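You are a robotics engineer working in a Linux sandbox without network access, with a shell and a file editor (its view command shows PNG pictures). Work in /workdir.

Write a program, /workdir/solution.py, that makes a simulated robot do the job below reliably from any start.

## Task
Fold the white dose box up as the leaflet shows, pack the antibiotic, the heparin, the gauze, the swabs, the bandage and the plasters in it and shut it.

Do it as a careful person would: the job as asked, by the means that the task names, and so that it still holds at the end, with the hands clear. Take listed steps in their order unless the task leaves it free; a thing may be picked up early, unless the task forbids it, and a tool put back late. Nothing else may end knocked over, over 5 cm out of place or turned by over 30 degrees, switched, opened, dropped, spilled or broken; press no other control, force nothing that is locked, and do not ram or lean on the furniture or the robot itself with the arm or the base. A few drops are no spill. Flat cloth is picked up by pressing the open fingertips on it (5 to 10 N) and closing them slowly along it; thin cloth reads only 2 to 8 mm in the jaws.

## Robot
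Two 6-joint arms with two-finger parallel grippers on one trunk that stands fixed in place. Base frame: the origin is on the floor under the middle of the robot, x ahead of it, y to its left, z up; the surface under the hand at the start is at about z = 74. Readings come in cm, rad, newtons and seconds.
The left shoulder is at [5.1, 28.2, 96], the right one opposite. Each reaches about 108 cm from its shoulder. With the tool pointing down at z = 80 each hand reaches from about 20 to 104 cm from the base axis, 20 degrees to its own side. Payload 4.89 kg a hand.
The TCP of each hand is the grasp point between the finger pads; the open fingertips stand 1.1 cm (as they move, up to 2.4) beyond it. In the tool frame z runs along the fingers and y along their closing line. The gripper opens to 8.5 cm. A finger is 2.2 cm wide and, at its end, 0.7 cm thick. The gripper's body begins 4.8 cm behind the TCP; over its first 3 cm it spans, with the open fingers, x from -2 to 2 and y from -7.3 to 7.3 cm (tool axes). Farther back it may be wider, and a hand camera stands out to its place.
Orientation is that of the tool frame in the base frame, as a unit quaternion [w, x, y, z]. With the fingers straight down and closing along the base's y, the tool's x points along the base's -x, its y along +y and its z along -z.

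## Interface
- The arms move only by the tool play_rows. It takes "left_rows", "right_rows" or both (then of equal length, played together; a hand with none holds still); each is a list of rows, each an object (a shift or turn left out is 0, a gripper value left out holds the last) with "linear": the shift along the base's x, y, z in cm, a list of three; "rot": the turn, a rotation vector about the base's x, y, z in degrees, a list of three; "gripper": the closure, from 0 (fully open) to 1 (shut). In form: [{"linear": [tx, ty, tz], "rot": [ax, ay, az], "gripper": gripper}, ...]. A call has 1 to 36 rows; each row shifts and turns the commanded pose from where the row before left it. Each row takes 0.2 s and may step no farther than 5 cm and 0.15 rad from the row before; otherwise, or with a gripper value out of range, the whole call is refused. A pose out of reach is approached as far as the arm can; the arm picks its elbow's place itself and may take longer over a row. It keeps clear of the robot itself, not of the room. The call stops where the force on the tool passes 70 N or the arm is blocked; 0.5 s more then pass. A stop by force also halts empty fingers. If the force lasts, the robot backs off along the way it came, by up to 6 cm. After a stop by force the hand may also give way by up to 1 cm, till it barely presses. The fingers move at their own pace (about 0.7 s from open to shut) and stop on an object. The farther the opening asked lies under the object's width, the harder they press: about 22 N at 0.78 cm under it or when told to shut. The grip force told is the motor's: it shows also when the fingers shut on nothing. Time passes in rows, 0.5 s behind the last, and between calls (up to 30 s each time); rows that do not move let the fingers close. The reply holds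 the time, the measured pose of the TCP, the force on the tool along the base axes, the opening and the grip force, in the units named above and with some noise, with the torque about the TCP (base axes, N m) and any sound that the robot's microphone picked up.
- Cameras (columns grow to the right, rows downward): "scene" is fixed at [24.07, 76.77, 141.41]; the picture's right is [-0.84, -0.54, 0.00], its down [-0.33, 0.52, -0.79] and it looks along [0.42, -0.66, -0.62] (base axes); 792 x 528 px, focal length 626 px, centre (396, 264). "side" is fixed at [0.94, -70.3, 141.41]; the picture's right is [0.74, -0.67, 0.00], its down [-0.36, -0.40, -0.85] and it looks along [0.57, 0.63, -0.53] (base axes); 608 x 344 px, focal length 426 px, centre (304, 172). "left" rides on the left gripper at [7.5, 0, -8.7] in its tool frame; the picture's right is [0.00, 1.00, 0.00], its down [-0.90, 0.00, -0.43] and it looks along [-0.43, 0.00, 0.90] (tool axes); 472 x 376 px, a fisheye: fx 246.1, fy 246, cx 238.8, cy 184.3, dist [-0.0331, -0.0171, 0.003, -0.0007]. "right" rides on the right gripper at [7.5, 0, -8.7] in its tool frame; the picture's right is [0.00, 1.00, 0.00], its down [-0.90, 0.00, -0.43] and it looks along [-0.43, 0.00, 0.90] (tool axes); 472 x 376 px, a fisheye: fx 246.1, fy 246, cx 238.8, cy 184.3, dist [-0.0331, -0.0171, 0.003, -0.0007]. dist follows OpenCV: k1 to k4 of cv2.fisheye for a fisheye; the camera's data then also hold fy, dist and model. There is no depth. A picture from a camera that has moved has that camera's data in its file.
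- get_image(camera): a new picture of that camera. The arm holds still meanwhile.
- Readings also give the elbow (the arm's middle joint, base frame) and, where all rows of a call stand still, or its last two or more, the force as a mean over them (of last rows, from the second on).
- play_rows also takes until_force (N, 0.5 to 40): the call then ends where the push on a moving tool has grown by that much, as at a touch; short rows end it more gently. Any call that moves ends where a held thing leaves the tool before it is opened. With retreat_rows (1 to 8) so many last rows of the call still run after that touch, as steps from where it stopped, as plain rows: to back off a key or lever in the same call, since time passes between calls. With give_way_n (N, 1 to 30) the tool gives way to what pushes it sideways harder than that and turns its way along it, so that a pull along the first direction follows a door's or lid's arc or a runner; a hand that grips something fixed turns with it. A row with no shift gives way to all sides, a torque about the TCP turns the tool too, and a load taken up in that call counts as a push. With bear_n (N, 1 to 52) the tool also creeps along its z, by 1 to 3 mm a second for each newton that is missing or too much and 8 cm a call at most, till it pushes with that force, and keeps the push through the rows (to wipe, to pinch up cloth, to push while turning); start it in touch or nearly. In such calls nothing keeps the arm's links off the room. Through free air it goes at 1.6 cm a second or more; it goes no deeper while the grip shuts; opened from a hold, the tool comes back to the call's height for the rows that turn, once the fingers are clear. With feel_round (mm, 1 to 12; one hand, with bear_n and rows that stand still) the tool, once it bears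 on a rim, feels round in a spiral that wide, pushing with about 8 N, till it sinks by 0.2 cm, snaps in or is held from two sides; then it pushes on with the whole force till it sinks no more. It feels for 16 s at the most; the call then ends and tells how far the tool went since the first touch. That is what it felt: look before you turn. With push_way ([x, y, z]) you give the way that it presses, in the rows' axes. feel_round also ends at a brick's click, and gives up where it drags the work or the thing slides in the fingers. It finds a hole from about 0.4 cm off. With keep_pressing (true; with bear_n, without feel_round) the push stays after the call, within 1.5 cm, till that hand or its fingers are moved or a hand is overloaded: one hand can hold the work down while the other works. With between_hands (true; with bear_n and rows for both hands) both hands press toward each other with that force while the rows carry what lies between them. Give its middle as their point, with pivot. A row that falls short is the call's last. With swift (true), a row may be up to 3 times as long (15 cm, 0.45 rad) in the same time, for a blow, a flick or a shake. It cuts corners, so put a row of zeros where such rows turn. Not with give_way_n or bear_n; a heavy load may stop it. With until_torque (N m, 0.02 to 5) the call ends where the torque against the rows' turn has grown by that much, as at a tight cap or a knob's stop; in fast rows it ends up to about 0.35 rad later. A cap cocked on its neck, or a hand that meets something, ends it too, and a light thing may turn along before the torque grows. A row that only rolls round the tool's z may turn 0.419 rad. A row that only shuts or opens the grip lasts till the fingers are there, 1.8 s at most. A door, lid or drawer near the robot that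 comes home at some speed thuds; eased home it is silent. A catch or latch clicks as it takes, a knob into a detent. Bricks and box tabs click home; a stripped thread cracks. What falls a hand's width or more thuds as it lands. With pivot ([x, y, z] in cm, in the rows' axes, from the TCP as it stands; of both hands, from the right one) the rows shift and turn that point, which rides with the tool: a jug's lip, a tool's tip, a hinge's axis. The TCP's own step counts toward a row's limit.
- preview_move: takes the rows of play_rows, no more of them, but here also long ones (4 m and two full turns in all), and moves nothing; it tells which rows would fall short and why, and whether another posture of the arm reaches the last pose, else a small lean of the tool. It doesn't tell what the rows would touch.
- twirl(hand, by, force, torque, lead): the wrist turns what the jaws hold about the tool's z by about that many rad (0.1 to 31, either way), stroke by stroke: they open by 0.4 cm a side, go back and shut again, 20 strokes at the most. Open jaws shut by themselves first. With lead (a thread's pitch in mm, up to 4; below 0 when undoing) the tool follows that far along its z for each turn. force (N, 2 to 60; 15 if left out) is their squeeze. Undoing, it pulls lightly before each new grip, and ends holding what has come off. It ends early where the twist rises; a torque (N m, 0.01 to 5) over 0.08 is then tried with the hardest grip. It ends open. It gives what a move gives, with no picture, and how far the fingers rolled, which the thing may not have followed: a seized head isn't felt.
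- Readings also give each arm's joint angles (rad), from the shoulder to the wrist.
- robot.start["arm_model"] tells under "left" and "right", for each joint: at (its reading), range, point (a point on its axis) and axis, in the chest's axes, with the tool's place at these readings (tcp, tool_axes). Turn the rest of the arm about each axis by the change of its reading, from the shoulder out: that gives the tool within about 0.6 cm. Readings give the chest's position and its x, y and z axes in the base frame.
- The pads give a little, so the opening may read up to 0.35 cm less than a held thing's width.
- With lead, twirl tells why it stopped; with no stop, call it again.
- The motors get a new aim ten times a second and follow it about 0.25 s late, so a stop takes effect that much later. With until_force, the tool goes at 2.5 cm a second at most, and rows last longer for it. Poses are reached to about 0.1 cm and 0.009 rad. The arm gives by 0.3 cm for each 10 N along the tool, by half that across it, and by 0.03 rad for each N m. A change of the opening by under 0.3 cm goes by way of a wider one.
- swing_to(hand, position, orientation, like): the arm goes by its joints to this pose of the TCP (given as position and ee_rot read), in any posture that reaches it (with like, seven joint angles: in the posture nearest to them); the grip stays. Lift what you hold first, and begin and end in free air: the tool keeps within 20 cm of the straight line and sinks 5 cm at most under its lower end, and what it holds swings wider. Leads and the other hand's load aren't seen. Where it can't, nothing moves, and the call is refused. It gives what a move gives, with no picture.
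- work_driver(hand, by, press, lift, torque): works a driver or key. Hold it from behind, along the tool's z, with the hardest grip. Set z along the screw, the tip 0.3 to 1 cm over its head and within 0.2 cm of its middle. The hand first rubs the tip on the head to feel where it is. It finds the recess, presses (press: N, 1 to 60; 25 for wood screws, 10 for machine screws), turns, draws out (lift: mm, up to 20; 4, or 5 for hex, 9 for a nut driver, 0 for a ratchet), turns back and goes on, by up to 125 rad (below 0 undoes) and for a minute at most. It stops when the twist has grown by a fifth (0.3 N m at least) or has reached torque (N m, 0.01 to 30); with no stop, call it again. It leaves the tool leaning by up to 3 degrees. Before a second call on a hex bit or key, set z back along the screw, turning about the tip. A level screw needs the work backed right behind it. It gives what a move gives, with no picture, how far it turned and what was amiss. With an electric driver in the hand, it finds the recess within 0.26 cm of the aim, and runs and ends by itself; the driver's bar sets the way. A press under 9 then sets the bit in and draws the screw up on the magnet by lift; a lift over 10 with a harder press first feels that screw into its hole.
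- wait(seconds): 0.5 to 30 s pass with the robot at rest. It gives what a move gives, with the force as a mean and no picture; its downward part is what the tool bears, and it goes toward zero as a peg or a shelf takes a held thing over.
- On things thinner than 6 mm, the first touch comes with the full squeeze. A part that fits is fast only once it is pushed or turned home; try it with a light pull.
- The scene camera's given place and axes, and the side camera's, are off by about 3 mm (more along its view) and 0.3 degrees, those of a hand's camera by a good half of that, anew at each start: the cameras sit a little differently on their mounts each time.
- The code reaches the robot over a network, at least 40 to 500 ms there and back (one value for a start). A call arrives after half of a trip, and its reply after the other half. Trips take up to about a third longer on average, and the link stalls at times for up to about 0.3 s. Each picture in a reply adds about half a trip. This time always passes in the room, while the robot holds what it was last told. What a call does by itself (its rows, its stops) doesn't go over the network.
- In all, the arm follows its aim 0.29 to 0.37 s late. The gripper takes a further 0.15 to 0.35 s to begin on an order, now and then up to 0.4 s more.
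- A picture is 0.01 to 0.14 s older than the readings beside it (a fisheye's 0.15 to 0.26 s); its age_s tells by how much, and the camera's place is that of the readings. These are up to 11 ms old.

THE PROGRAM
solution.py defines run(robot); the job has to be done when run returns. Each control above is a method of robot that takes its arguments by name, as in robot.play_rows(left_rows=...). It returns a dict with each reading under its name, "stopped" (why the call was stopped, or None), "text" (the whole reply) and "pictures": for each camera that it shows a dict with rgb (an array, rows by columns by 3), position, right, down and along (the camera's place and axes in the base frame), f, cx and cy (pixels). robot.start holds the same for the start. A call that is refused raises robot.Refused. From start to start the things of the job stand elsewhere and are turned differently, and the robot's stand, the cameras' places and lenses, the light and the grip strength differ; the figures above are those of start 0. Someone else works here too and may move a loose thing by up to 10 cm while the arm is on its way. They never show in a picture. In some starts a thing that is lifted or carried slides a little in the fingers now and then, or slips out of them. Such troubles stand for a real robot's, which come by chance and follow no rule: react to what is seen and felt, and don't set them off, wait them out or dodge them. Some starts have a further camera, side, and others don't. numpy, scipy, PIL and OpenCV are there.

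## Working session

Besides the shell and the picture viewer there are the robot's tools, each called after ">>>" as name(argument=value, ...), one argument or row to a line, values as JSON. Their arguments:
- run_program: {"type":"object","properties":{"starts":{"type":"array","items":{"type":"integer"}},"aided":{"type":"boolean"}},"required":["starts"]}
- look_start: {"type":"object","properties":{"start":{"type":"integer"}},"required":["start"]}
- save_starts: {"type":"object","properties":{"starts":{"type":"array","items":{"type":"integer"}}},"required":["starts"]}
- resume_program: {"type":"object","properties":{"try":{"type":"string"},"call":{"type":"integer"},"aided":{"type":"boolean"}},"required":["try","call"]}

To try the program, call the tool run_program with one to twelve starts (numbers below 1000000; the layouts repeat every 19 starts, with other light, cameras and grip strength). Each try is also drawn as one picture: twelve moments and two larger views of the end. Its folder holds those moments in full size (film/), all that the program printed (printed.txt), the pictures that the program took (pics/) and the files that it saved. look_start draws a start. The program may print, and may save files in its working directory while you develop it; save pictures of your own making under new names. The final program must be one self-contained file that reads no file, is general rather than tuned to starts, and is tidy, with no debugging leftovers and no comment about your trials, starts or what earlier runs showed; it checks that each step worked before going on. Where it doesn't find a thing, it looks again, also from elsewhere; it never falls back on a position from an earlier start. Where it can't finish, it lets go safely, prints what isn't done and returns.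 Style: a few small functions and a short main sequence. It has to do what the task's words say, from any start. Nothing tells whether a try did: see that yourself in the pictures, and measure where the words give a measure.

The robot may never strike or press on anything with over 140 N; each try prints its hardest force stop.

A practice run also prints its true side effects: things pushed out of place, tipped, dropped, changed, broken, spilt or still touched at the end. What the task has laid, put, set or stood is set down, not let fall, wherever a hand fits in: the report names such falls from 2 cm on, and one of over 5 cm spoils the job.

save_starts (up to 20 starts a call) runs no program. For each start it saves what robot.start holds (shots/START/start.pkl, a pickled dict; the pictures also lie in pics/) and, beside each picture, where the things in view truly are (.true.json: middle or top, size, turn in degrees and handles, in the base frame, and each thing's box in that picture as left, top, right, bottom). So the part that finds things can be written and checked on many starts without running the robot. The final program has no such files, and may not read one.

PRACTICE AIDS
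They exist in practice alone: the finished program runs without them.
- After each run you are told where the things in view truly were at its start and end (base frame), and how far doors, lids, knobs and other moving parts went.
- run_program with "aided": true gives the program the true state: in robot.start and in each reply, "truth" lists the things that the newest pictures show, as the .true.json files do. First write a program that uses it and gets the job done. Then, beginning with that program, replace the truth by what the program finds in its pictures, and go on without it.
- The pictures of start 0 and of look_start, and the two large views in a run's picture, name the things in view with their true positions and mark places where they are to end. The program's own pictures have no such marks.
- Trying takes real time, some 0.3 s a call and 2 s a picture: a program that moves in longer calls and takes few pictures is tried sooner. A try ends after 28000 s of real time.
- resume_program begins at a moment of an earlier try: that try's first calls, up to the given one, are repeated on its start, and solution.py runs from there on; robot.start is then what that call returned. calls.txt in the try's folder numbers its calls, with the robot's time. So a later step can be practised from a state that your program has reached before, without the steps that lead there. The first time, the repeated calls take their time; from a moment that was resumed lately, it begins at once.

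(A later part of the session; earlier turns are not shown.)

```bash
cd /workdir && sed -n 850,1273p solution.py
```

```text
        crowd = in_the_way(bot, room)
        for name in sorted(crowd, key=lambda name: bot.packs[name].x):
            hand = pick(bot, name)
            carry(bot, hand, name, [free_spot(bot, name, room, False)], 3.5)
        if not crowd and goal is bot.box:
            return
        if not crowd:
            drag_blank(bot, goal)
    raise Failed('the blank does not come to lie clear')


# ---------------------------------------------------------------- folding

def lowest_corner(turn):
    """From the middle of the fingers' end to its lowest corner or edge."""
    axes = turn.apply([U, V])
    return -(np.clip(axes[:, 2] / 0.2, -1, 1) * PAD) @ axes


def touching(point, normal, turn):
    """The pose in which the leading corner of the fingers' end lies on a face at this point."""
    axes = turn.apply([U, V])
    return point + (np.clip(axes @ normal / 0.3, -1, 1) * PAD) @ axes, turn


def towards_lid(angle):
    """The direction of a panel behind the floor that has been raised by this angle."""
    return vec(0, -cs(angle)[0], cs(angle)[1])


def pry(bot, hand, edge, out, length, turn, rock, angle, force, gap=0.7):
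    """Lift a flat panel's edge by friction, rocking the fingertip under it. True if it stays on the finger."""
    twist = np.cross(rock, out)[2]

    def pose(point, lean=6, yaw=3):
        tilt = rz(yaw * twist) * Rot.from_rotvec(np.cross(rock, UP) * lean, degrees=True)
        return point + tilt.apply(out * PAD[0] + rock * PAD[1]), tilt * turn

    beside = edge + out * gap + UP * 0.4
    angles = vec(3.3, 6.5, 9.5, *np.arange(13.5, angle, 4)) * min(1, 5.4 / length)
    arc = [beside - out * length * (1 - c) + UP * (length * s + (0.2 if k < 3 else 0.5))
           for k, (c, s) in enumerate(map(cs, angles))]
    bot.move(hand, [pose(beside + UP * height) for height in (7.6, 1.6, 0)], 1)
    bot.bear(hand, 5, -UP, 5)
    if bot.force(hand)[2] < 2 and bot.tip(hand)[2] < -0.2:
        bot.sync(hand)
        bot.move(hand, [pose(beside - UP * 0.35)])
    bot.bear(hand, force, -out, round(13 * gap))
    bot.assume(hand, pose(beside))
    rocked = [pose(arc[2], -28)] + [pose(point, -28, -3) for point in arc[2:]]
    bot.move(hand, [pose(point) for point in arc[:3]] + rocked)
    bot.sync(hand)
    bot.assume(hand, (bot.tip(hand) - GIVE * bot.force(hand), bot.turn(hand)))
    return bot.force(hand) @ out > 1.5


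def has_left(bot, hand, middle, along):
    """Whether the table shows past this spot, so that the panel that lay there has gone up."""
    eye = (0, middle[1] + HANDS[hand] * 9, 30, -90 * HANDS[hand])
    return table_shows(bot.look({hand: eye})[0], bot.box, [middle + along * share for share in np.linspace(-1, 1, 21)])


def crease(bot, hand, hold, hinge, out, length, turn, rock, most):
    """Raise a flat panel and bend it so far past upright that it springs back to about upright."""
    lean = Rot.from_rotvec(np.cross(rock, UP) * -28, degrees=True) * turn
    radius = length - 1.3
    for force in (16, 18, 20, 22, 20, 18):
        hold()
        if pry(bot, hand, hinge + out * length, out, length, turn, rock, 47, force):
            axis = hinge + UP * CARD / 2
            rising = [(axis + out * (length * cs(a)[0] + PAD[0]) + UP * (radius - lower), lean)
                      for a, lower in ((62, 0.3), (72, 0.2), (81, 0.1), (90, 0))]
            over = [touching(axis + radius * (out * c + UP * s) + CARD / 2 * (out * s - UP * c), out * s - UP * c, lean)
                    for c, s in map(cs, np.linspace(100, most, 9))]
            bot.move(hand, rising + over, step=1.5)
            bot.wait(5 if length > 5 else 3)
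            bot.move(hand, over[::-3] + [(axis + out * 3.5 + UP * height, lean) for height in (radius, 9)])
        else:
            bot.move(hand, [(bot.tip(hand) + UP * 3 + out, lean)])
        if has_left(bot, hand, hinge + (out + UP) * 0.6 * length, np.cross(out, UP) * 3):
            return
    raise Failed('a panel does not come up')


def fold_sides(bot):
    """Hold the floor down with the right hand and stand both side walls up with the left."""
    hold = partial(pin, bot, 'right', -1, (END_MARKS, 4), force=50)
    for _ in range(3):
        place = bot.box
        hold()
        if np.abs(bot.box.to_base(BLANK) - place.to_base(BLANK)).max() < 1.5:
            break
        make_room(bot)
    else:
        raise Failed('the blank does not stay in its place')
    for side in (1, -1):
        crease(bot, 'left', hold, vec(side * 11.15, 1, 0), U * side, 5.35, UPRIGHT, V, 148)


def fold_ear(bot, hand, side):
    """Sweep an ear round with one open finger, then pinch it against its side wall to set the crease."""
    end, wide, narrow = HANDS[hand], 5.0, 1.9
    turn, corner = rx(-15 * end) * rz(-90 * end), vec(side * 11.15, end * 9.35, 0)
    sweep = [corner + vec(side * (wide / 2 + 0.35 - 4 * cs(a)[1]), end * 4 * cs(a)[0], np.interp(a, (-45, 100), (2, 3)))
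             for a in np.linspace(-45, 135, 14)]
    pinched = corner + vec(side * (CARD - narrow) / 2, -end * 3.8, 3)
    bot.move(hand, [(point, turn) for point in (sweep[0] + UP * 8, sweep[0], *sweep)], closure(wide))
    bot.move(hand, [(point, turn) for point in (*np.linspace(sweep[-1], pinched, 7)[1:], *[pinched] * 5)],
             [closure(opening) for opening in np.linspace(wide, narrow, 7)[1:]])
    bot.rise(hand, 11)


def fold_ears(bot, hand, hold):
    """Fold in both ears at this hand's end of the box."""
    for side in (-1, 1):
        for _ in range(3):
            hold(bot)
            fold_ear(bot, hand, side)
            if has_left(bot, hand, vec(side * 11.3, HANDS[hand] * 12.3, 3.3), V):
                break
        else:
            raise Failed('an ear does not stay folded in')


def pin_for_front(bot):
    pin(bot, 'right', -5, (END_MARKS, 4))


def fold_front_ears(bot):
    fold_ears(bot, 'left', pin_for_front)


def on_front(wall, top, inner, along):
    """The point so far along the inner wall, for these angles of the front's three creases."""
    links = ((5.3, wall), (0.7, wall + top), (along, wall + top + inner))
    return vec(0, 9.65, CARD / 2) + sum(length * vec(0, *cs(angle)) for length, angle in links)


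def behind_front(wall, over):
    """The pose that pushes the front wall, at this angle, just under its top."""
    return vec(0, 9.65, CARD / 2) + 5.95 * vec(0, *cs(wall)) + rx(-20).apply((0, 1.25, -over)), rx(-20) * rz(-90)


def holding_front(wall, top, inner, along=2.0):
    """The pose in which the jaws hold the inner wall, so far from its crease."""
    return on_front(wall, top, inner, along), rx(wall + top + inner - 90)


def grip_inner_wall(bot, force):
    """Pry the inner wall up a little, scoop it up with one jaw and grip it. False if it is not in the jaws."""
    pry(bot, 'left', V * 20.85, V, 5.3, rz(-90), -U, 54, force)
    above = (vec(0, 23.8, 7.2), rx(-35))
    bot.move('left', [(vec(0, 22, 4), rz(-90)), (vec(0, 24, 7), rz(-90))])
    bot.move('left', [above], closure(3.5))
    scoop = [(vec(0, v, z), rx(-35)) for v, z in ((21.3, 3.6), (19.9, 1.55), (19.1, 1.6), (18, 2))]
    bot.move('left', scoop + [holding_front(0, 5, 52)], step=1)
    bot.move('left', [holding_front(0, 5, 52)] * 3, 1)
    if 0.1 < bot.opening('left') < 0.7:
        return True
    bot.move('left', [holding_front(0, 5, 52)] * 3 + [holding_front(0, 5, 52, 8), above], closure(3.5), step=2)
    return False


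def turn_inner_wall(bot):
    """Bend the gripped inner wall past upright, pulling it out and down so that the crease beside it stays flat."""
    turning = [holding_front(0, 0, inner) for inner in (57, 57, 57, *range(62, 116, 6), *[116] * 5)]
    bot.move('left', [(point + vec(0, 0.3, -0.2), turn) for point, turn in turning])


def raise_front_wall(bot):
    """Lift the front wall by the gripped inner wall to break its crease, then push it upright."""
    bot.move('left', [holding_front(wall, 5, 57 - wall / 5) for wall in (0, 7, 14, 21, 28, 35, 42, 49, 55, 55, 55)]
             + [holding_front(wall, 5, 55) for wall in (45, 37, 30)], step=2)
    bot.move('left', [holding_front(30, 5, 55)] * 4 + [holding_front(30, 5, 55, 7)], closure(3.5), step=2)
    turn = behind_front(30, 1)[1]
    bot.move('left', [(vec(0, 20, 10), turn), (vec(0, 17.5, 1.5), turn)], 1, step=2)
    pushing = [behind_front(wall, np.interp(wall, (70, 88), (1, 0.6))) for wall in (30, 40, 50, 60, 70, 80, 88, 88)]
    bot.move('left', pushing, step=1)


def roll_inner_wall(bot):
    """Roll the inner wall in over the ears, push it against the front wall and hold it there."""
    def pressing(wall, top, inner, along, lean):
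        turn = rx(lean) * rz(-90)
        across, normal = turn.apply(-U), vec(0, cs(wall + top + inner)[1], -cs(wall + top + inner)[0])
        corner = PAD[0] * across * np.clip(normal @ across / 0.15, -1, 1)
        return on_front(wall, top, inner, along) - 0.05 * normal + corner, turn

    bot.move('left', [pressing(*key) for key in ((88, 8, 55, 0, -20), (88, 8, 57, 0.6, -10), (88, 8, 58, 1.4, 0),
                                                 (88, 9, 60, 2.6, 5), (88, 10, 64, 4.1, 10))], step=1)
    bot.move('left', [pressing(*key) for key in ((88, 12, 75, 4.1, 10), (88, 13, 85, 4.1, 10), (89, 16, 92, 3.6, 10),
                                                 (89, 22, 98, 3.2, 10))], until_force=25)
    for force in (10, 16, 24, 24, 30, 30):
        bot.bear('left', force, vec(0, 0.3, -0.95), 12)
        if bot.tip('left')[2] < 1.7:
            break
    else:
        raise Failed('the inner wall does not pass the ears')
    bot.bear('left', 12, V, 8, UP * (1.4 - bot.tip('left')[2]))
    bot.bear('left', 18, V, 8)
    bot.bear('left', 16, V, 5, UP * (0.9 - bot.tip('left')[2]))
    bot.hold_down('left', 25)


def seat_tabs(bot):
    """Press on the wall's top with the free hand till the tabs click into their slots."""
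    turn, bot.sounds = rz(15) * ry(-48), ''
    for v in (8.8, 8.5, 9.1, 8.7):
        locate(bot, 'right', LID_MARKS, -24)
        top = vec(-9.5, v, 6.1) - lowest_corner(turn)
        way = [(point, turn) for point in (vec(-13, 0, 10), top + vec(-4, 0, 2), top + vec(-1, 0, 1.2), top + UP * 0.5)]
        bot.move('right', way, 1)
        for force in (8, 16, 26, 36, 44):
            bot.bear('right', force, -UP, 7)
            if bot.sounds.count('click') >= 2:
                break
        bot.rise('right', 9)
        bot.move('right', way[1::-1])
        if bot.sounds.count('click') >= 2:
            return
    raise Failed('the tabs do not click into their slots')


def fold_front(bot):
    """Stand the front wall up, roll its inner wall in and lock that with its tabs."""
    for force in (16, 17, 18, 20, 22, 18):
        pin_for_front(bot)
        if grip_inner_wall(bot, force):
            break
    else:
        raise Failed('the inner wall does not come up')
    turn_inner_wall(bot)
    raise_front_wall(bot)
    roll_inner_wall(bot)
    seat_tabs(bot)
    bot.move('right', [(vec(0, -22, 16), UPRIGHT)])
    tip = bot.tip('left')
    bot.move('left', [(tip + vec(0, -0.5, 1), bot.turn('left')), (tip + vec(0, -2, 12), rz(-90))])


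def pin_for_back(bot):
    pin(bot, 'left', 2, (LID_MARKS, -24), rz(90))


def fold_back_ears(bot):
    locate(bot, 'left', RIM_MARKS, 0)
    fold_ears(bot, 'right', pin_for_back)


def behind_lid(wall, lid, lean):
    """The pose that pushes on the lid's outside, for these angles of the back wall and the lid."""
    normal = towards_lid(wall + lid - 90)
    return touching(BACK + 5.3 * towards_lid(wall) + 12 * towards_lid(wall + lid) + CARD / 2 * normal, normal, rx(lean))


def lift_lid(bot, end, force):
    """Pry the lid up by its end, so far behind the middle of the box, and push it on till the back wall stands."""
    def under(angle, deeper, lean):
        return BACK + (radius - deeper) * towards_lid(angle) - rx(lean).apply(V * PAD[0]), rx(lean) * turn

    bot.move('right', [(vec(0, -end - 2, 18), rz(90))])
    pry(bot, 'right', -V * end, -V, 20, rz(90), -U, 47, force, 1.7)
    radius, turn = np.hypot(*(bot.tip('right') + V * PAD[0] - BACK)[1:]), bot.turn('right')
    for key in ((8.5, 0.15, 20), (8.5, 0.5, 36), (8.7, 1.6, 48)):
        bot.move('right', [under(*key)], step=1.5)
    keys = ((16, 1.6, 54), (23, 1.4, 58), (32, 1.4, 60), (40, 1.6, 60), (52, radius - 19, 58))
    bot.move('right', [under(*key) for key in keys] + [behind_lid(wall, 0, 56) for wall in (66, 75, 83, 91)], step=1.2)


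def raise_back_wall(bot):
    """Stand the back wall up to break its crease. It does not stay, so the lid is laid back out of the way."""
    for force in (10, 12, 14, 16, 12):
        pin_for_back(bot)
        lift_lid(bot, 38, force)
        bot.wait(2)
        bot.move('right', [behind_lid(wall, 0, 56) for wall in (78, 66, 54)]
                 + [(BACK + 36 * towards_lid(36), rx(50)), (vec(0, -44, 20), rz(45))], step=3)
        if has_left(bot, 'right', vec(0, -34.5, CARD), U * 5):
            break
    else:
        raise Failed('the back wall does not come up')
    bot.move('right', [(vec(0, -26, 20), UPRIGHT)] + [(BACK + 14 * towards_lid(angle) + UP / 2, UPRIGHT)
                                                     for angle in (50, 35, 20, 10, 0)], step=2)
    bot.bear('right', 5, -UP, 10)
    bot.wait(3)
    bot.rise('right', 12)


def crease_lid(bot):
    """Turn in the lid's wings and flap, with the lid held on the table."""
    def hold(v, marks):
        return partial(pin, bot, 'left', v, (marks, -35, 26), force=50)

    crease(bot, 'right', hold(-26, LID_MARKS), vec(10.75, -26, 0), U, 4.55, UPRIGHT, -V, 172)
    crease(bot, 'right', hold(-26, NEAR_LID_MARKS), vec(-10.75, -26, 0), -U, 4.55, UPRIGHT, -V, 172)
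    crease(bot, 'right', hold(-19, FLAP_MARKS), V * -33.25, -V, 4.75, rz(90), -U, 136)
    bot.rise('left', 14)
    bot.park('right')
    bot.folded = True


# ---------------------------------------------------------------- packing and shutting

def put_in(bot, hand, name):
    """Carry the held pack low and broadside over the front wall, or down the middle of the lid, to its place."""
    start, home = bot.packs[name], home_of(bot, name)
    u, v, _ = PACKS[name][2]
    level = bot.box.to_local(start.origin)[1]
    lane = [(u, min(level, 14)), (u, v)] if level > BACK[1] else [(0, max(level, -38)), (0, -6)]
    stops = [Frame(min(start.x, bot.box.x + 7), start.y, start.yaw), *(bot.box.moved(*spot) for spot in lane), home]
    stops = [Frame(stop.x, stop.y, start.yaw + wrap(stop.yaw - start.yaw)) for stop in stops]
    return carry(bot, hand, name, stops, 7.8)


def seen_in_box(bot, view, name):
    place = pack_in([view], Grid.around(bot.box, 16, 0.1), name, True)
    return place if place and np.all(np.abs(bot.box.to_local(place.origin)[:2]) < (10, 8.5)) else None


def put_away(bot, name):
    """Put the pack in the box, and again if it has slipped or is not seen at its place."""
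    for _ in range(6):
        hand = pick(bot, name)
        if not hand:
            return
        placed = put_in(bot, hand, name)
        seen, home = seen_in_box(bot, look_in_box(bot, hand), name), home_of(bot, name)
        bot.packs[name] = seen or bot.packs[name]
        if placed and seen and apart(seen, home) < 1.3 and abs(wrap(seen.yaw - home.yaw)) < 20:
            return
    raise Failed(f'the {name} does not get into the box')


def pack_box(bot):
    """Put packs away till one picture shows all of them in the box."""
    for _ in range(4):
        view = look_in_box(bot, 'left')
        missing = [name for name in PACKS if not seen_in_box(bot, view, name)]
        if not missing:
            return
        for name in missing:
            put_away(bot, name)
    raise Failed('not all packs are seen in the box')


def swing_lid(bot):
    """Push the upright lid over till it lies level. False where it resists or the box gets away."""
    stages = [[behind_lid(90, lid, 55 - lid / 4) for lid in np.linspace(0, 34, 6)]]
    for poses in stages + [[behind_lid(90, lid, 40)] * 2 for lid in (41, 48, 56, 64, 72, 78, 84)]:
        if bot.move('right', poses, step=2) or bot.load('right') > 15 or bot.force('left')[2] < 6:
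            bot.move('right', [(bot.tip('right') + vec(0, -14, 3), bot.turn('right'))], step=2)
            return False
    return True


def press_lid(bot):
    """Press the lid home and give the creases time to set. False if the finger meets no lid."""
    touched = bot.move('right', [behind_lid(90, 98, 40)], step=0.3, until_force=5)
    if touched:
        bot.bear('right', 12, -UP, 10)
        bot.wait(25)
    bot.rise('right', 14)
    return touched


def is_shut(bot):
    """Whether, after a while, the packs are hidden and the lid does not stand over the front wall."""
    bot.wait(10)
    view, = bot.look({'right': (-3, -13, 26, 0)})
    level = np.isfinite(edge_offsets(view, bot.box, edge_marks(RIM_EDGE[:2], z=5.55), 0.6)).mean() > 0.6
    return level and not any(seen_in_box(bot, view, name) for name in PACKS)


def shut_lid(bot):
    """Raise the lid and push it over, while the left hand holds the box and guides the flap in."""
    for force in (12, 13, 14, 12):
        bot.park('right')
        hold_front(bot)
        lift_lid(bot, 33.4, force)
        swung = swing_lid(bot)
        bot.park('left')
        if swung and press_lid(bot) and is_shut(bot):
            bot.park('right')
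            return
    raise Failed('the lid does not stay shut')


# ---------------------------------------------------------------- the job

STEPS = [
    ('find the blank', calibrate),
    ('make room', make_room),
    ('fold the sides up', fold_sides),
    ('fold the front ears in', fold_front_ears),
    ('fold the front wall and roll it in', fold_front),
    ('fold the back ears in', fold_back_ears),
    ('fold the back wall up', raise_back_wall),
    ('fold the wings and the flap in', crease_lid),
    ('pack the box', pack_box),
    ('shut the lid', shut_lid),
]


def let_go(bot):
    """Set down whatever a hand holds, then take both hands up and away."""
    for hand in HANDS:
        bot.sync(hand)
        if bot.opening(hand) > 1.5 and squeezes(bot, hand):
            bot.move(hand, [(vec(*bot.tip(hand)[:2], 0), bot.turn(hand))], until_force=4)
        if bot.opening(hand) > 0.1:
            release(bot, hand)
        bot.park(hand)


def run(robot):
    bot = Bot(robot)
    for index, (_, step) in enumerate(STEPS):
        try:
            step(bot)
        except (Failed, robot.Refused) as reason:
            let_go(bot)
            print(f'Stopped: {reason}. Not done: {"; ".join(what for what, _ in STEPS[index:])}.')
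            return
    print('The box is folded, packed and shut.')
```

>>> run_program(
  starts=[3800,4105,4410,4715,5020,5325,5630,5935,6240,6545,6850,7155],
)

```text
start 3800: the program ran to its end; ended at 1307 s after 548 calls; force stops 0; side effects: none; picture: runs/063_start3800/film.png
truly, at the start (base frame, cm): white dose box middle [63.8, 9.6, 74.1], turned 163.0 degrees; antibiotic middle [55.8, 41.5, 75.1], turned 90.0 degrees; white dose box inside top [63.8, 9.4, 74.3], turned 163.0 degrees; heparin middle [88.8, 38.4, 75.0], turned -105.0 degrees; gauze middle [65.1, 38.9, 75.0], turned -122.0 degrees; swabs middle [77.2, -33.1, 75.1], turned 83.0 degrees; bandage middle [56.0, -33.6, 75.2], turned -12.0 degrees; plasters middle [64.1, -50.2, 74.9], turned -92.0 degrees; white dose box right front ear middle [54.3, 25.4, 74.1], turned to -0.0 degrees (shut 90.0, open 0.0); white dose box right side middle [50.7, 13.7, 74.1], turned to 0.0 degrees (shut 90.0, open 0.0); white dose box lid middle [56.6, -13.5, 74.1], turned to 0.0 degrees (shut 90.0, open 0.0); white dose box lid flap middle [53.2, -24.3, 74.1], turned to 0.0 degrees (shut 90.0, open 0.0); white dose box front wall middle [67.5, 21.3, 74.1], turned to -0.0 degrees (shut 90.0, open 0.0); white dose box right lid wing middle [44.3, -10.0, 74.1], turned to 0.0 degrees (shut 90.0, open 0.0); white dose box wall top middle [68.4, 24.2, 74.1], turned to -0.0 degrees (shut 90.0, open 0.0); white dose box inner wall middle [69.3, 27.0, 74.1], turned to -0.0 degrees (shut 90.0, open 0.0)
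truly, at the end (base frame, cm): white dose box middle [64.4, 9.9, 74.1], turned 174.0 degrees; antibiotic middle [64.9, 5.7, 75.4], turned 81.0 degrees; white dose box inside top [64.3, 9.7, 74.3], turned 174.0 degrees; heparin middle [65.9, 13.2, 75.3], turned -96.0 degrees; gauze middle [58.9, 13.8, 75.3], turned 174.0 degrees; swabs middle [71.4, 12.6, 75.4], turned -6.0 degrees; bandage middle [70.6, 5.5, 75.5], turned -6.0 degrees; plasters middle [58.3, 6.7, 75.2], turned -6.0 degrees; white dose box wall top middle [65.3, 19.2, 79.5], turned to 80.3 degrees (shut 90.0, open 0.0); white dose box front wall middle [65.3, 19.5, 76.8], turned to 89.6 degrees (shut 90.0, open 0.0); white dose box right front ear middle [57.1, 20.0, 76.8], turned to 89.6 degrees (shut 90.0, open 0.0); white dose box inner wall middle [65.3, 18.8, 77.0], turned to 98.8 degrees (shut 90.0, open 0.0); white dose box lid flap middle [65.2, 18.4, 76.6], turned to 87.4 degrees (shut 90.0, open 0.0); white dose box left front ear middle [73.4, 18.3, 76.8], turned to 89.6 degrees (shut 90.0, open 0.0); white dose box lid middle [64.3, 9.3, 79.1], turned to 92.7 degrees (shut 90.0, open 0.0); white dose box right lid wing middle [53.9, 10.7, 77.0], turned to 94.9 degrees (shut 90.0, open 0.0)
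truly, parts that move: white dose box right front ear turns from 90 (shut) to 0 (open) degrees: -0 at the start, -10.6 to 160.7 on the way, 89.6 at the end; white dose box right side turns from 90 (shut) to 0 (open) degrees: 0 at the start, 0 to 139.8 on the way, 89.5 at the end; white dose box lid turns from 90 (shut) to 0 (open) degrees: 0 at the start, -2.8 to 92.7 on the way, 92.7 at the end; white dose box lid flap turns from 90 (shut) to 0 (open) degrees: 0 at the start, 0 to 135 on the way, 87.4 at the end; white dose box front wall turns from 90 (shut) to 0 (open) degrees: -0 at the start, -0.1 to 90.6 on the way, 89.6 at the end; white dose box right lid wing turns from 90 (shut) to 0 (open) degrees: 0 at the start, 0 to 164.8 on the way, 94.9 at the end; white dose box wall top turns from 90 (shut) to 0 (open) degrees: -0 at the start, -0 to 83 on the way, 80.3 at the end; white dose box inner wall turns from 90 (shut) to 0 (open) degrees: -0 at the start, -0 to 123.8 on the way, 98.8 at the end
The box is folded, packed and shut.

start 4105: the program ran to its end; ended at 820 s after 353 calls; force stops 0; side effects: none; picture: runs/063_start4105/film.png
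truly, at the start (base frame, cm): white dose box middle [55.3, 5.8, 74.1], turned -180.0 degrees; antibiotic middle [45.9, 40.7, 75.1], turned -30.0 degrees; white dose box inside top [55.3, 5.6, 74.3], turned -180.0 degrees; heparin middle [62.2, 35.3, 75.0], turned -82.0 degrees; gauze middle [83.0, 32.9, 75.0], turned 117.0 degrees; swabs middle [86.0, -28.3, 75.1], turned -157.0 degrees; bandage middle [55.9, -40.1, 75.2], turned -171.0 degrees; plasters middle [77.2, -42.1, 74.9], turned 83.0 degrees; white dose box inner wall middle [55.2, 24.0, 74.1], turned to -0.0 degrees (shut 90.0, open 0.0); white dose box wall top middle [55.3, 21.1, 74.1], turned to -0.0 degrees (shut 90.0, open 0.0); white dose box front wall middle [55.3, 18.1, 74.1], turned to -0.0 degrees (shut 90.0, open 0.0); white dose box left lid wing middle [68.3, -18.6, 74.1], turned to 0.0 degrees (shut 90.0, open 0.0); white dose box left front ear middle [69.1, 18.1, 74.1], turned to -0.0 degrees (shut 90.0, open 0.0); white dose box right front ear middle [41.5, 18.0, 74.1], turned to -0.0 degrees (shut 90.0, open 0.0); white dose box lid flap middle [55.5, -29.7, 74.1], turned to 0.0 degrees (shut 90.0, open 0.0); white dose box lid middle [55.5, -18.3, 74.1], turned to 0.0 degrees (shut 90.0, open 0.0)
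truly, at the end (base frame, cm): white dose box middle [54.8, 6.9, 74.1], turned -179.0 degrees; antibiotic middle [55.8, 2.2, 75.4], turned -89.0 degrees; white dose box inside top [54.8, 6.7, 74.3], turned -179.0 degrees; heparin middle [55.9, 10.3, 75.3], turned -89.0 degrees; gauze middle [49.3, 10.2, 75.3], turned -179.0 degrees; swabs middle [61.3, 10.3, 75.4], turned -179.0 degrees; bandage middle [61.4, 3.5, 75.5], turned -179.0 degrees; plasters middle [49.3, 3.0, 75.2], turned 1.0 degrees; white dose box wall top middle [54.6, 16.3, 79.5], turned to 77.6 degrees (shut 90.0, open 0.0); white dose box front wall middle [54.6, 16.6, 76.8], turned to 89.6 degrees (shut 90.0, open 0.0); white dose box right front ear middle [46.4, 16.1, 76.8], turned to 89.6 degrees (shut 90.0, open 0.0); white dose box inner wall middle [54.6, 15.9, 77.0], turned to 101.4 degrees (shut 90.0, open 0.0); white dose box lid flap middle [54.6, 15.5, 76.6], turned to 87.3 degrees (shut 90.0, open 0.0); white dose box left front ear middle [62.9, 16.4, 76.8], turned to 89.6 degrees (shut 90.0, open 0.0); white dose box lid middle [54.8, 6.3, 79.1], turned to 92.8 degrees (shut 90.0, open 0.0); white dose box right lid wing middle [44.3, 6.4, 77.0], turned to 95.3 degrees (shut 90.0, open 0.0)
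truly, parts that move: white dose box inner wall turns from 90 (shut) to 0 (open) degrees: -0 at the start, -0 to 123.1 on the way, 101.4 at the end; white dose box wall top turns from 90 (shut) to 0 (open) degrees: -0 at the start, -0 to 80.6 on the way, 77.6 at the end; white dose box front wall turns from 90 (shut) to 0 (open) degrees: -0 at the start, -0.1 to 90.6 on the way, 89.6 at the end; white dose box left lid wing turns from 90 (shut) to 0 (open) degrees: 0 at the start, 0 to 172 on the way, 99.1 at the end; white dose box left front ear turns from 90 (shut) to 0 (open) degrees: -0 at the start, -21.3 to 161.1 on the way, 89.6 at the end; white dose box right front ear turns from 90 (shut) to 0 (open) degrees: -0 at the start, -10.7 to 160.5 on the way, 89.6 at the end; white dose box lid flap turns from 90 (shut) to 0 (open) degrees: 0 at the start, 0 to 137.6 on the way, 87.3 at the end; white dose box lid turns from 90 (shut) to 0 (open) degrees: 0 at the start, -2.8 to 92.8 on the way, 92.8 at the end
The box is folded, packed and shut.

start 4410: the program ran to its end; ended at 900 s after 403 calls; force stops 0; side effects: none; picture: runs/063_start4410/film.png
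truly, at the start (base frame, cm): white dose box middle [70.5, 3.4, 74.1], turned 161.0 degrees; antibiotic middle [64.9, 32.0, 75.1], turned -71.0 degrees; white dose box inside top [70.4, 3.2, 74.3], turned 161.0 degrees; heparin middle [79.2, 34.7, 75.0], turned 10.0 degrees; gauze middle [83.3, 26.6, 75.0], turned 154.0 degrees; swabs middle [71.4, -39.4, 75.1], turned -175.0 degrees; bandage middle [71.1, -56.7, 75.2], turned -53.0 degrees; plasters middle [90.5, -37.1, 74.9], turned 123.0 degrees; white dose box lid flap middle [58.7, -30.1, 74.1], turned to 0.0 degrees (shut 90.0, open 0.0); white dose box right front ear middle [61.5, 19.5, 74.1], turned to -0.0 degrees (shut 90.0, open 0.0); white dose box lid middle [62.5, -19.4, 74.1], turned to 0.0 degrees (shut 90.0, open 0.0); white dose box left lid wing middle [74.4, -23.9, 74.1], turned to 0.0 degrees (shut 90.0, open 0.0); white dose box right side middle [57.5, 8.0, 74.1], turned to 0.0 degrees (shut 90.0, open 0.0); white dose box right lid wing middle [50.3, -15.4, 74.1], turned to 0.0 degrees (shut 90.0, open 0.0); white dose box front wall middle [74.6, 15.0, 74.1], turned to -0.0 degrees (shut 90.0, open 0.0); white dose box wall top middle [75.6, 17.8, 74.1], turned to -0.0 degrees (shut 90.0, open 0.0)
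truly, at the end (base frame, cm): white dose box middle [69.4, 1.1, 74.1], turned 178.0 degrees; antibiotic middle [70.3, -3.6, 75.4], turned -92.0 degrees; white dose box inside top [69.4, 0.9, 74.3], turned 178.0 degrees; heparin middle [70.6, 4.3, 75.3], turned 88.0 degrees; gauze middle [64.0, 4.5, 75.3], turned 178.0 degrees; swabs middle [76.2, 3.8, 75.4], turned 177.0 degrees; bandage middle [75.9, -2.9, 75.5], turned -2.0 degrees; plasters middle [63.6, -2.4, 75.2], turned 178.0 degrees; white dose box wall top middle [69.8, 10.4, 79.5], turned to 78.3 degrees (shut 90.0, open 0.0); white dose box front wall middle [69.8, 10.7, 76.8], turned to 89.6 degrees (shut 90.0, open 0.0); white dose box right front ear middle [61.6, 10.7, 76.8], turned to 89.6 degrees (shut 90.0, open 0.0); white dose box inner wall middle [69.8, 10.0, 77.0], turned to 100.7 degrees (shut 90.0, open 0.0); white dose box lid flap middle [69.8, 9.7, 76.6], turned to 88.0 degrees (shut 90.0, open 0.0); white dose box left front ear middle [78.0, 10.1, 76.8], turned to 89.6 degrees (shut 90.0, open 0.0); white dose box lid middle [69.4, 0.5, 79.1], turned to 92.2 degrees (shut 90.0, open 0.0); white dose box right lid wing middle [59.0, 1.2, 77.0], turned to 96.2 degrees (shut 90.0, open 0.0)
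truly, parts that move: white dose box lid flap turns from 90 (shut) to 0 (open) degrees: 0 at the start, 0 to 136.5 on the way, 88 at the end; white dose box right front ear turns from 90 (shut) to 0 (open) degrees: -0 at the start, -12.5 to 161.3 on the way, 89.6 at the end; white dose box lid turns from 90 (shut) to 0 (open) degrees: 0 at the start, -2.8 to 92.2 on the way, 92.2 at the end; white dose box left lid wing turns from 90 (shut) to 0 (open) degrees: 0 at the start, 0 to 171.9 on the way, 98.6 at the end; white dose box right side turns from 90 (shut) to 0 (open) degrees: 0 at the start, 0 to 140.7 on the way, 89.5 at the end; white dose box right lid wing turns from 90 (shut) to 0 (open) degrees: 0 at the start, 0 to 167.8 on the way, 96.2 at the end; white dose box front wall turns from 90 (shut) to 0 (open) degrees: -0 at the start, -0.1 to 90.6 on the way, 89.6 at the end; white dose box wall top turns from 90 (shut) to 0 (open) degrees: -0 at the start, -0 to 80.8 on the way, 78.3 at the end
The box is folded, packed and shut.

start 4715: the program ran to its end; ended at 1053 s after 427 calls; force stops 0; side effects: none; picture: runs/063_start4715/film.png
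truly, at the start (base frame, cm): white dose box middle [73.6, 0.2, 74.1], turned -161.0 degrees; antibiotic middle [62.8, 35.3, 75.1], turned -42.0 degrees; white dose box inside top [73.6, 0.1, 74.3], turned -161.0 degrees; heparin middle [68.1, 45.8, 75.0], turned 53.0 degrees; gauze middle [98.7, 27.5, 75.0], turned -80.0 degrees; swabs middle [62.2, -50.0, 75.1], turned 105.0 degrees; bandage middle [70.8, -40.8, 75.2], turned -4.0 degrees; plasters middle [81.0, -45.1, 74.9], turned 108.0 degrees; white dose box right back ear middle [64.5, -15.8, 74.1], turned to 0.0 degrees (shut 90.0, open 0.0); white dose box right front ear middle [56.6, 7.4, 74.1], turned to -0.0 degrees (shut 90.0, open 0.0); white dose box inner wall middle [67.7, 17.5, 74.1], turned to -0.0 degrees (shut 90.0, open 0.0); white dose box right lid wing middle [69.3, -27.1, 74.1], turned to 0.0 degrees (shut 90.0, open 0.0); white dose box wall top middle [68.6, 14.7, 74.1], turned to -0.0 degrees (shut 90.0, open 0.0); white dose box right side middle [60.5, -4.2, 74.1], turned to 0.0 degrees (shut 90.0, open 0.0); white dose box front wall middle [69.6, 11.9, 74.1], turned to -0.0 degrees (shut 90.0, open 0.0); white dose box back wall middle [77.5, -11.4, 74.1], turned to -0.0 degrees (shut 90.0, open 0.0)
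truly, at the end (base frame, cm): white dose box middle [70.3, 4.8, 74.1], turned -178.0 degrees; antibiotic middle [71.5, 0.1, 75.4], turned -88.0 degrees; white dose box inside top [70.3, 4.7, 74.3], turned -178.0 degrees; heparin middle [71.2, 8.0, 75.3], turned 92.0 degrees; gauze middle [64.8, 8.0, 75.3], turned 2.0 degrees; swabs middle [76.9, 8.3, 75.4], turned -178.0 degrees; bandage middle [77.2, 1.4, 75.5], turned 2.0 degrees; plasters middle [64.7, 1.0, 75.2], turned -178.0 degrees; white dose box wall top middle [70.0, 14.2, 79.5], turned to 78.4 degrees (shut 90.0, open 0.0); white dose box front wall middle [70.0, 14.5, 76.8], turned to 89.6 degrees (shut 90.0, open 0.0); white dose box right front ear middle [61.8, 13.9, 76.8], turned to 89.6 degrees (shut 90.0, open 0.0); white dose box inner wall middle [70.0, 13.8, 77.0], turned to 100.6 degrees (shut 90.0, open 0.0); white dose box lid flap middle [70.0, 13.4, 76.6], turned to 87.2 degrees (shut 90.0, open 0.0); white dose box left front ear middle [78.2, 14.4, 76.8], turned to 89.6 degrees (shut 90.0, open 0.0); white dose box lid middle [70.3, 4.2, 79.1], turned to 92.9 degrees (shut 90.0, open 0.0); white dose box right lid wing middle [59.9, 4.2, 77.0], turned to 97.7 degrees (shut 90.0, open 0.0)
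truly, parts that move: white dose box right back ear turns from 90 (shut) to 0 (open) degrees: 0 at the start, -12.6 to 161.7 on the way, 89.6 at the end; white dose box right front ear turns from 90 (shut) to 0 (open) degrees: -0 at the start, -12.6 to 161.8 on the way, 89.6 at the end; white dose box inner wall turns from 90 (shut) to 0 (open) degrees: -0 at the start, -0 to 124 on the way, 100.6 at the end; white dose box right lid wing turns from 90 (shut) to 0 (open) degrees: 0 at the start, 0 to 169.7 on the way, 97.7 at the end; white dose box wall top turns from 90 (shut) to 0 (open) degrees: -0 at the start, -0 to 81 on the way, 78.4 at the end; white dose box right side turns from 90 (shut) to 0 (open) degrees: 0 at the start, 0 to 140.8 on the way, 89.5 at the end; white dose box front wall turns from 90 (shut) to 0 (open) degrees: -0 at the start, -0.1 to 90.6 on the way, 89.6 at the end; white dose box back wall turns from 90 (shut) to 0 (open) degrees: -0 at the start, -0.1 to 89.9 on the way, 89.2 at the end
The box is folded, packed and shut.

start 5020: the program ran to its end; ended at 852 s after 390 calls; force stops 0; side effects: none; picture: runs/063_start5020/film.png
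truly, at the start (base frame, cm): white dose box middle [70.7, 14.8, 74.1], turned 171.0 degrees; antibiotic middle [94.3, 38.4, 75.1], turned 157.0 degrees; white dose box inside top [70.7, 14.6, 74.3], turned 171.0 degrees; heparin middle [57.8, 39.6, 75.0], turned 60.0 degrees; gauze middle [79.2, 48.3, 75.0], turned -103.0 degrees; swabs middle [66.9, -32.9, 75.1], turned -126.0 degrees; bandage middle [52.5, -35.7, 75.2], turned -101.0 degrees; plasters middle [78.6, -41.7, 74.9], turned 116.0 degrees; white dose box right front ear middle [59.1, 29.1, 74.1], turned to -0.0 degrees (shut 90.0, open 0.0); white dose box right side middle [57.1, 17.0, 74.1], turned to 0.0 degrees (shut 90.0, open 0.0); white dose box wall top middle [73.2, 29.9, 74.1], turned to -0.0 degrees (shut 90.0, open 0.0); white dose box inner wall middle [73.7, 32.8, 74.1], turned to -0.0 degrees (shut 90.0, open 0.0); white dose box front wall middle [72.8, 26.9, 74.1], turned to -0.0 degrees (shut 90.0, open 0.0); white dose box lid middle [66.8, -9.0, 74.1], turned to 0.0 degrees (shut 90.0, open 0.0); white dose box lid flap middle [65.0, -20.2, 74.1], turned to 0.0 degrees (shut 90.0, open 0.0); white dose box right lid wing middle [54.1, -7.3, 74.1], turned to 0.0 degrees (shut 90.0, open 0.0)
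truly, at the end (base frame, cm): white dose box middle [71.6, 7.8, 74.1], turned 178.0 degrees; antibiotic middle [72.4, 3.0, 75.4], turned 88.0 degrees; white dose box inside top [71.6, 7.6, 74.3], turned 178.0 degrees; heparin middle [72.8, 11.2, 75.3], turned 87.0 degrees; gauze middle [66.0, 11.5, 75.3], turned 177.0 degrees; swabs middle [78.5, 10.8, 75.4], turned 178.0 degrees; bandage middle [78.2, 3.6, 75.5], turned 178.0 degrees; plasters middle [65.6, 4.2, 75.2], turned 177.0 degrees; white dose box wall top middle [72.0, 17.1, 79.5], turned to 79.8 degrees (shut 90.0, open 0.0); white dose box front wall middle [72.0, 17.4, 76.8], turned to 89.6 degrees (shut 90.0, open 0.0); white dose box right front ear middle [63.8, 17.4, 76.8], turned to 89.6 degrees (shut 90.0, open 0.0); white dose box inner wall middle [72.0, 16.7, 77.0], turned to 99.3 degrees (shut 90.0, open 0.0); white dose box lid flap middle [72.0, 16.3, 76.6], turned to 87.0 degrees (shut 90.0, open 0.0); white dose box left front ear middle [80.2, 16.8, 76.8], turned to 89.6 degrees (shut 90.0, open 0.0); white dose box lid middle [71.6, 7.2, 79.1], turned to 93.1 degrees (shut 90.0, open 0.0); white dose box right side middle [60.5, 8.2, 76.8], turned to 89.5 degrees (shut 90.0, open 0.0)
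truly, parts that move: white dose box right front ear turns from 90 (shut) to 0 (open) degrees: -0 at the start, -8 to 163.6 on the way, 89.6 at the end; white dose box right side turns from 90 (shut) to 0 (open) degrees: 0 at the start, 0 to 138.5 on the way, 89.5 at the end; white dose box wall top turns from 90 (shut) to 0 (open) degrees: -0 at the start, -0 to 83.1 on the way, 79.8 at the end; white dose box inner wall turns from 90 (shut) to 0 (open) degrees: -0 at the start, -0 to 124 on the way, 99.3 at the end; white dose box front wall turns from 90 (shut) to 0 (open) degrees: -0 at the start, -0.1 to 90.6 on the way, 89.6 at the end; white dose box lid turns from 90 (shut) to 0 (open) degrees: 0 at the start, -2.8 to 93.1 on the way, 93.1 at the end; white dose box lid flap turns from 90 (shut) to 0 (open) degrees: 0 at the start, 0 to 135.6 on the way, 87 at the end; white dose box right lid wing turns from 90 (shut) to 0 (open) degrees: 0 at the start, 0 to 167.9 on the way, 96.3 at the end
The box is folded, packed and shut.

start 5325: the program ran to its end; ended at 871 s after 390 calls; force stops 0; side effects: none; picture: runs/063_start5325/film.png
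truly, at the start (base frame, cm): white dose box middle [65.4, 0.4, 74.1], turned -171.0 degrees; antibiotic middle [49.4, 26.1, 75.1], turned -119.0 degrees; white dose box inside top [65.4, 0.2, 74.3], turned -171.0 degrees; heparin middle [68.4, 36.0, 75.0], turned -37.0 degrees; gauze middle [87.4, 14.0, 75.0], turned -25.0 degrees; swabs middle [57.9, -54.1, 75.1], turned -134.0 degrees; bandage middle [55.3, -38.3, 75.2], turned 8.0 degrees; plasters middle [75.5, -52.1, 74.9], turned -142.0 degrees; white dose box right lid wing middle [56.7, -25.8, 74.1], turned to 0.0 degrees (shut 90.0, open 0.0); white dose box inner wall middle [62.5, 18.4, 74.1], turned to -0.0 degrees (shut 90.0, open 0.0); white dose box wall top middle [62.9, 15.5, 74.1], turned to -0.0 degrees (shut 90.0, open 0.0); white dose box left front ear middle [77.1, 14.7, 74.1], turned to -0.0 degrees (shut 90.0, open 0.0); white dose box right back ear middle [53.7, -13.9, 74.1], turned to 0.0 degrees (shut 90.0, open 0.0); white dose box front wall middle [63.4, 12.6, 74.1], turned to -0.0 degrees (shut 90.0, open 0.0); white dose box lid middle [69.2, -23.4, 74.1], turned to 0.0 degrees (shut 90.0, open 0.0); white dose box lid flap middle [71.1, -34.6, 74.1], turned to 0.0 degrees (shut 90.0, open 0.0)
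truly, at the end (base frame, cm): white dose box middle [63.4, 8.6, 74.1], turned -179.0 degrees; antibiotic middle [64.4, 3.8, 75.4], turned -89.0 degrees; white dose box inside top [63.4, 8.4, 74.3], turned -179.0 degrees; heparin middle [64.2, 12.2, 75.3], turned -89.0 degrees; gauze middle [57.7, 11.9, 75.3], turned 1.0 degrees; swabs middle [69.9, 12.0, 75.4], turned -178.0 degrees; bandage middle [70.0, 5.0, 75.5], turned 1.0 degrees; plasters middle [57.8, 4.9, 75.2], turned -179.0 degrees; white dose box wall top middle [63.2, 18.0, 79.5], turned to 78.3 degrees (shut 90.0, open 0.0); white dose box front wall middle [63.1, 18.3, 76.8], turned to 89.6 degrees (shut 90.0, open 0.0); white dose box right front ear middle [54.9, 17.8, 76.8], turned to 89.6 degrees (shut 90.0, open 0.0); white dose box lid flap middle [63.2, 17.1, 77.5], turned to 88.0 degrees (shut 90.0, open 0.0); white dose box inner wall middle [63.2, 17.6, 77.0], turned to 100.8 degrees (shut 90.0, open 0.0); white dose box left front ear middle [71.4, 18.1, 76.8], turned to 89.6 degrees (shut 90.0, open 0.0); white dose box lid middle [63.4, 7.9, 79.6], turned to 91.6 degrees (shut 90.0, open 0.0); white dose box right lid wing middle [52.9, 8.1, 77.5], turned to 96.0 degrees (shut 90.0, open 0.0)
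truly, parts that move: white dose box right lid wing turns from 90 (shut) to 0 (open) degrees: 0 at the start, 0 to 167.5 on the way, 96 at the end; white dose box inner wall turns from 90 (shut) to 0 (open) degrees: -0 at the start, -0 to 123.7 on the way, 100.8 at the end; white dose box wall top turns from 90 (shut) to 0 (open) degrees: -0 at the start, -0 to 81.1 on the way, 78.3 at the end; white dose box left front ear turns from 90 (shut) to 0 (open) degrees: -0 at the start, -20.9 to 160.6 on the way, 89.6 at the end; white dose box right back ear turns from 90 (shut) to 0 (open) degrees: 0 at the start, -12.6 to 161.8 on the way, 89.5 at the end; white dose box front wall turns from 90 (shut) to 0 (open) degrees: -0 at the start, -0.1 to 90.6 on the way, 89.6 at the end; white dose box lid turns from 90 (shut) to 0 (open) degrees: 0 at the start, -2.4 to 92 on the way, 91.6 at the end; white dose box lid flap turns from 90 (shut) to 0 (open) degrees: 0 at the start, 0 to 134.9 on the way, 88 at the end
The box is folded, packed and shut.

start 5630: the program ran to its end; ended at 965 s after 362 calls; force stops 0; side effects: none; picture: runs/063_start5630/film.png
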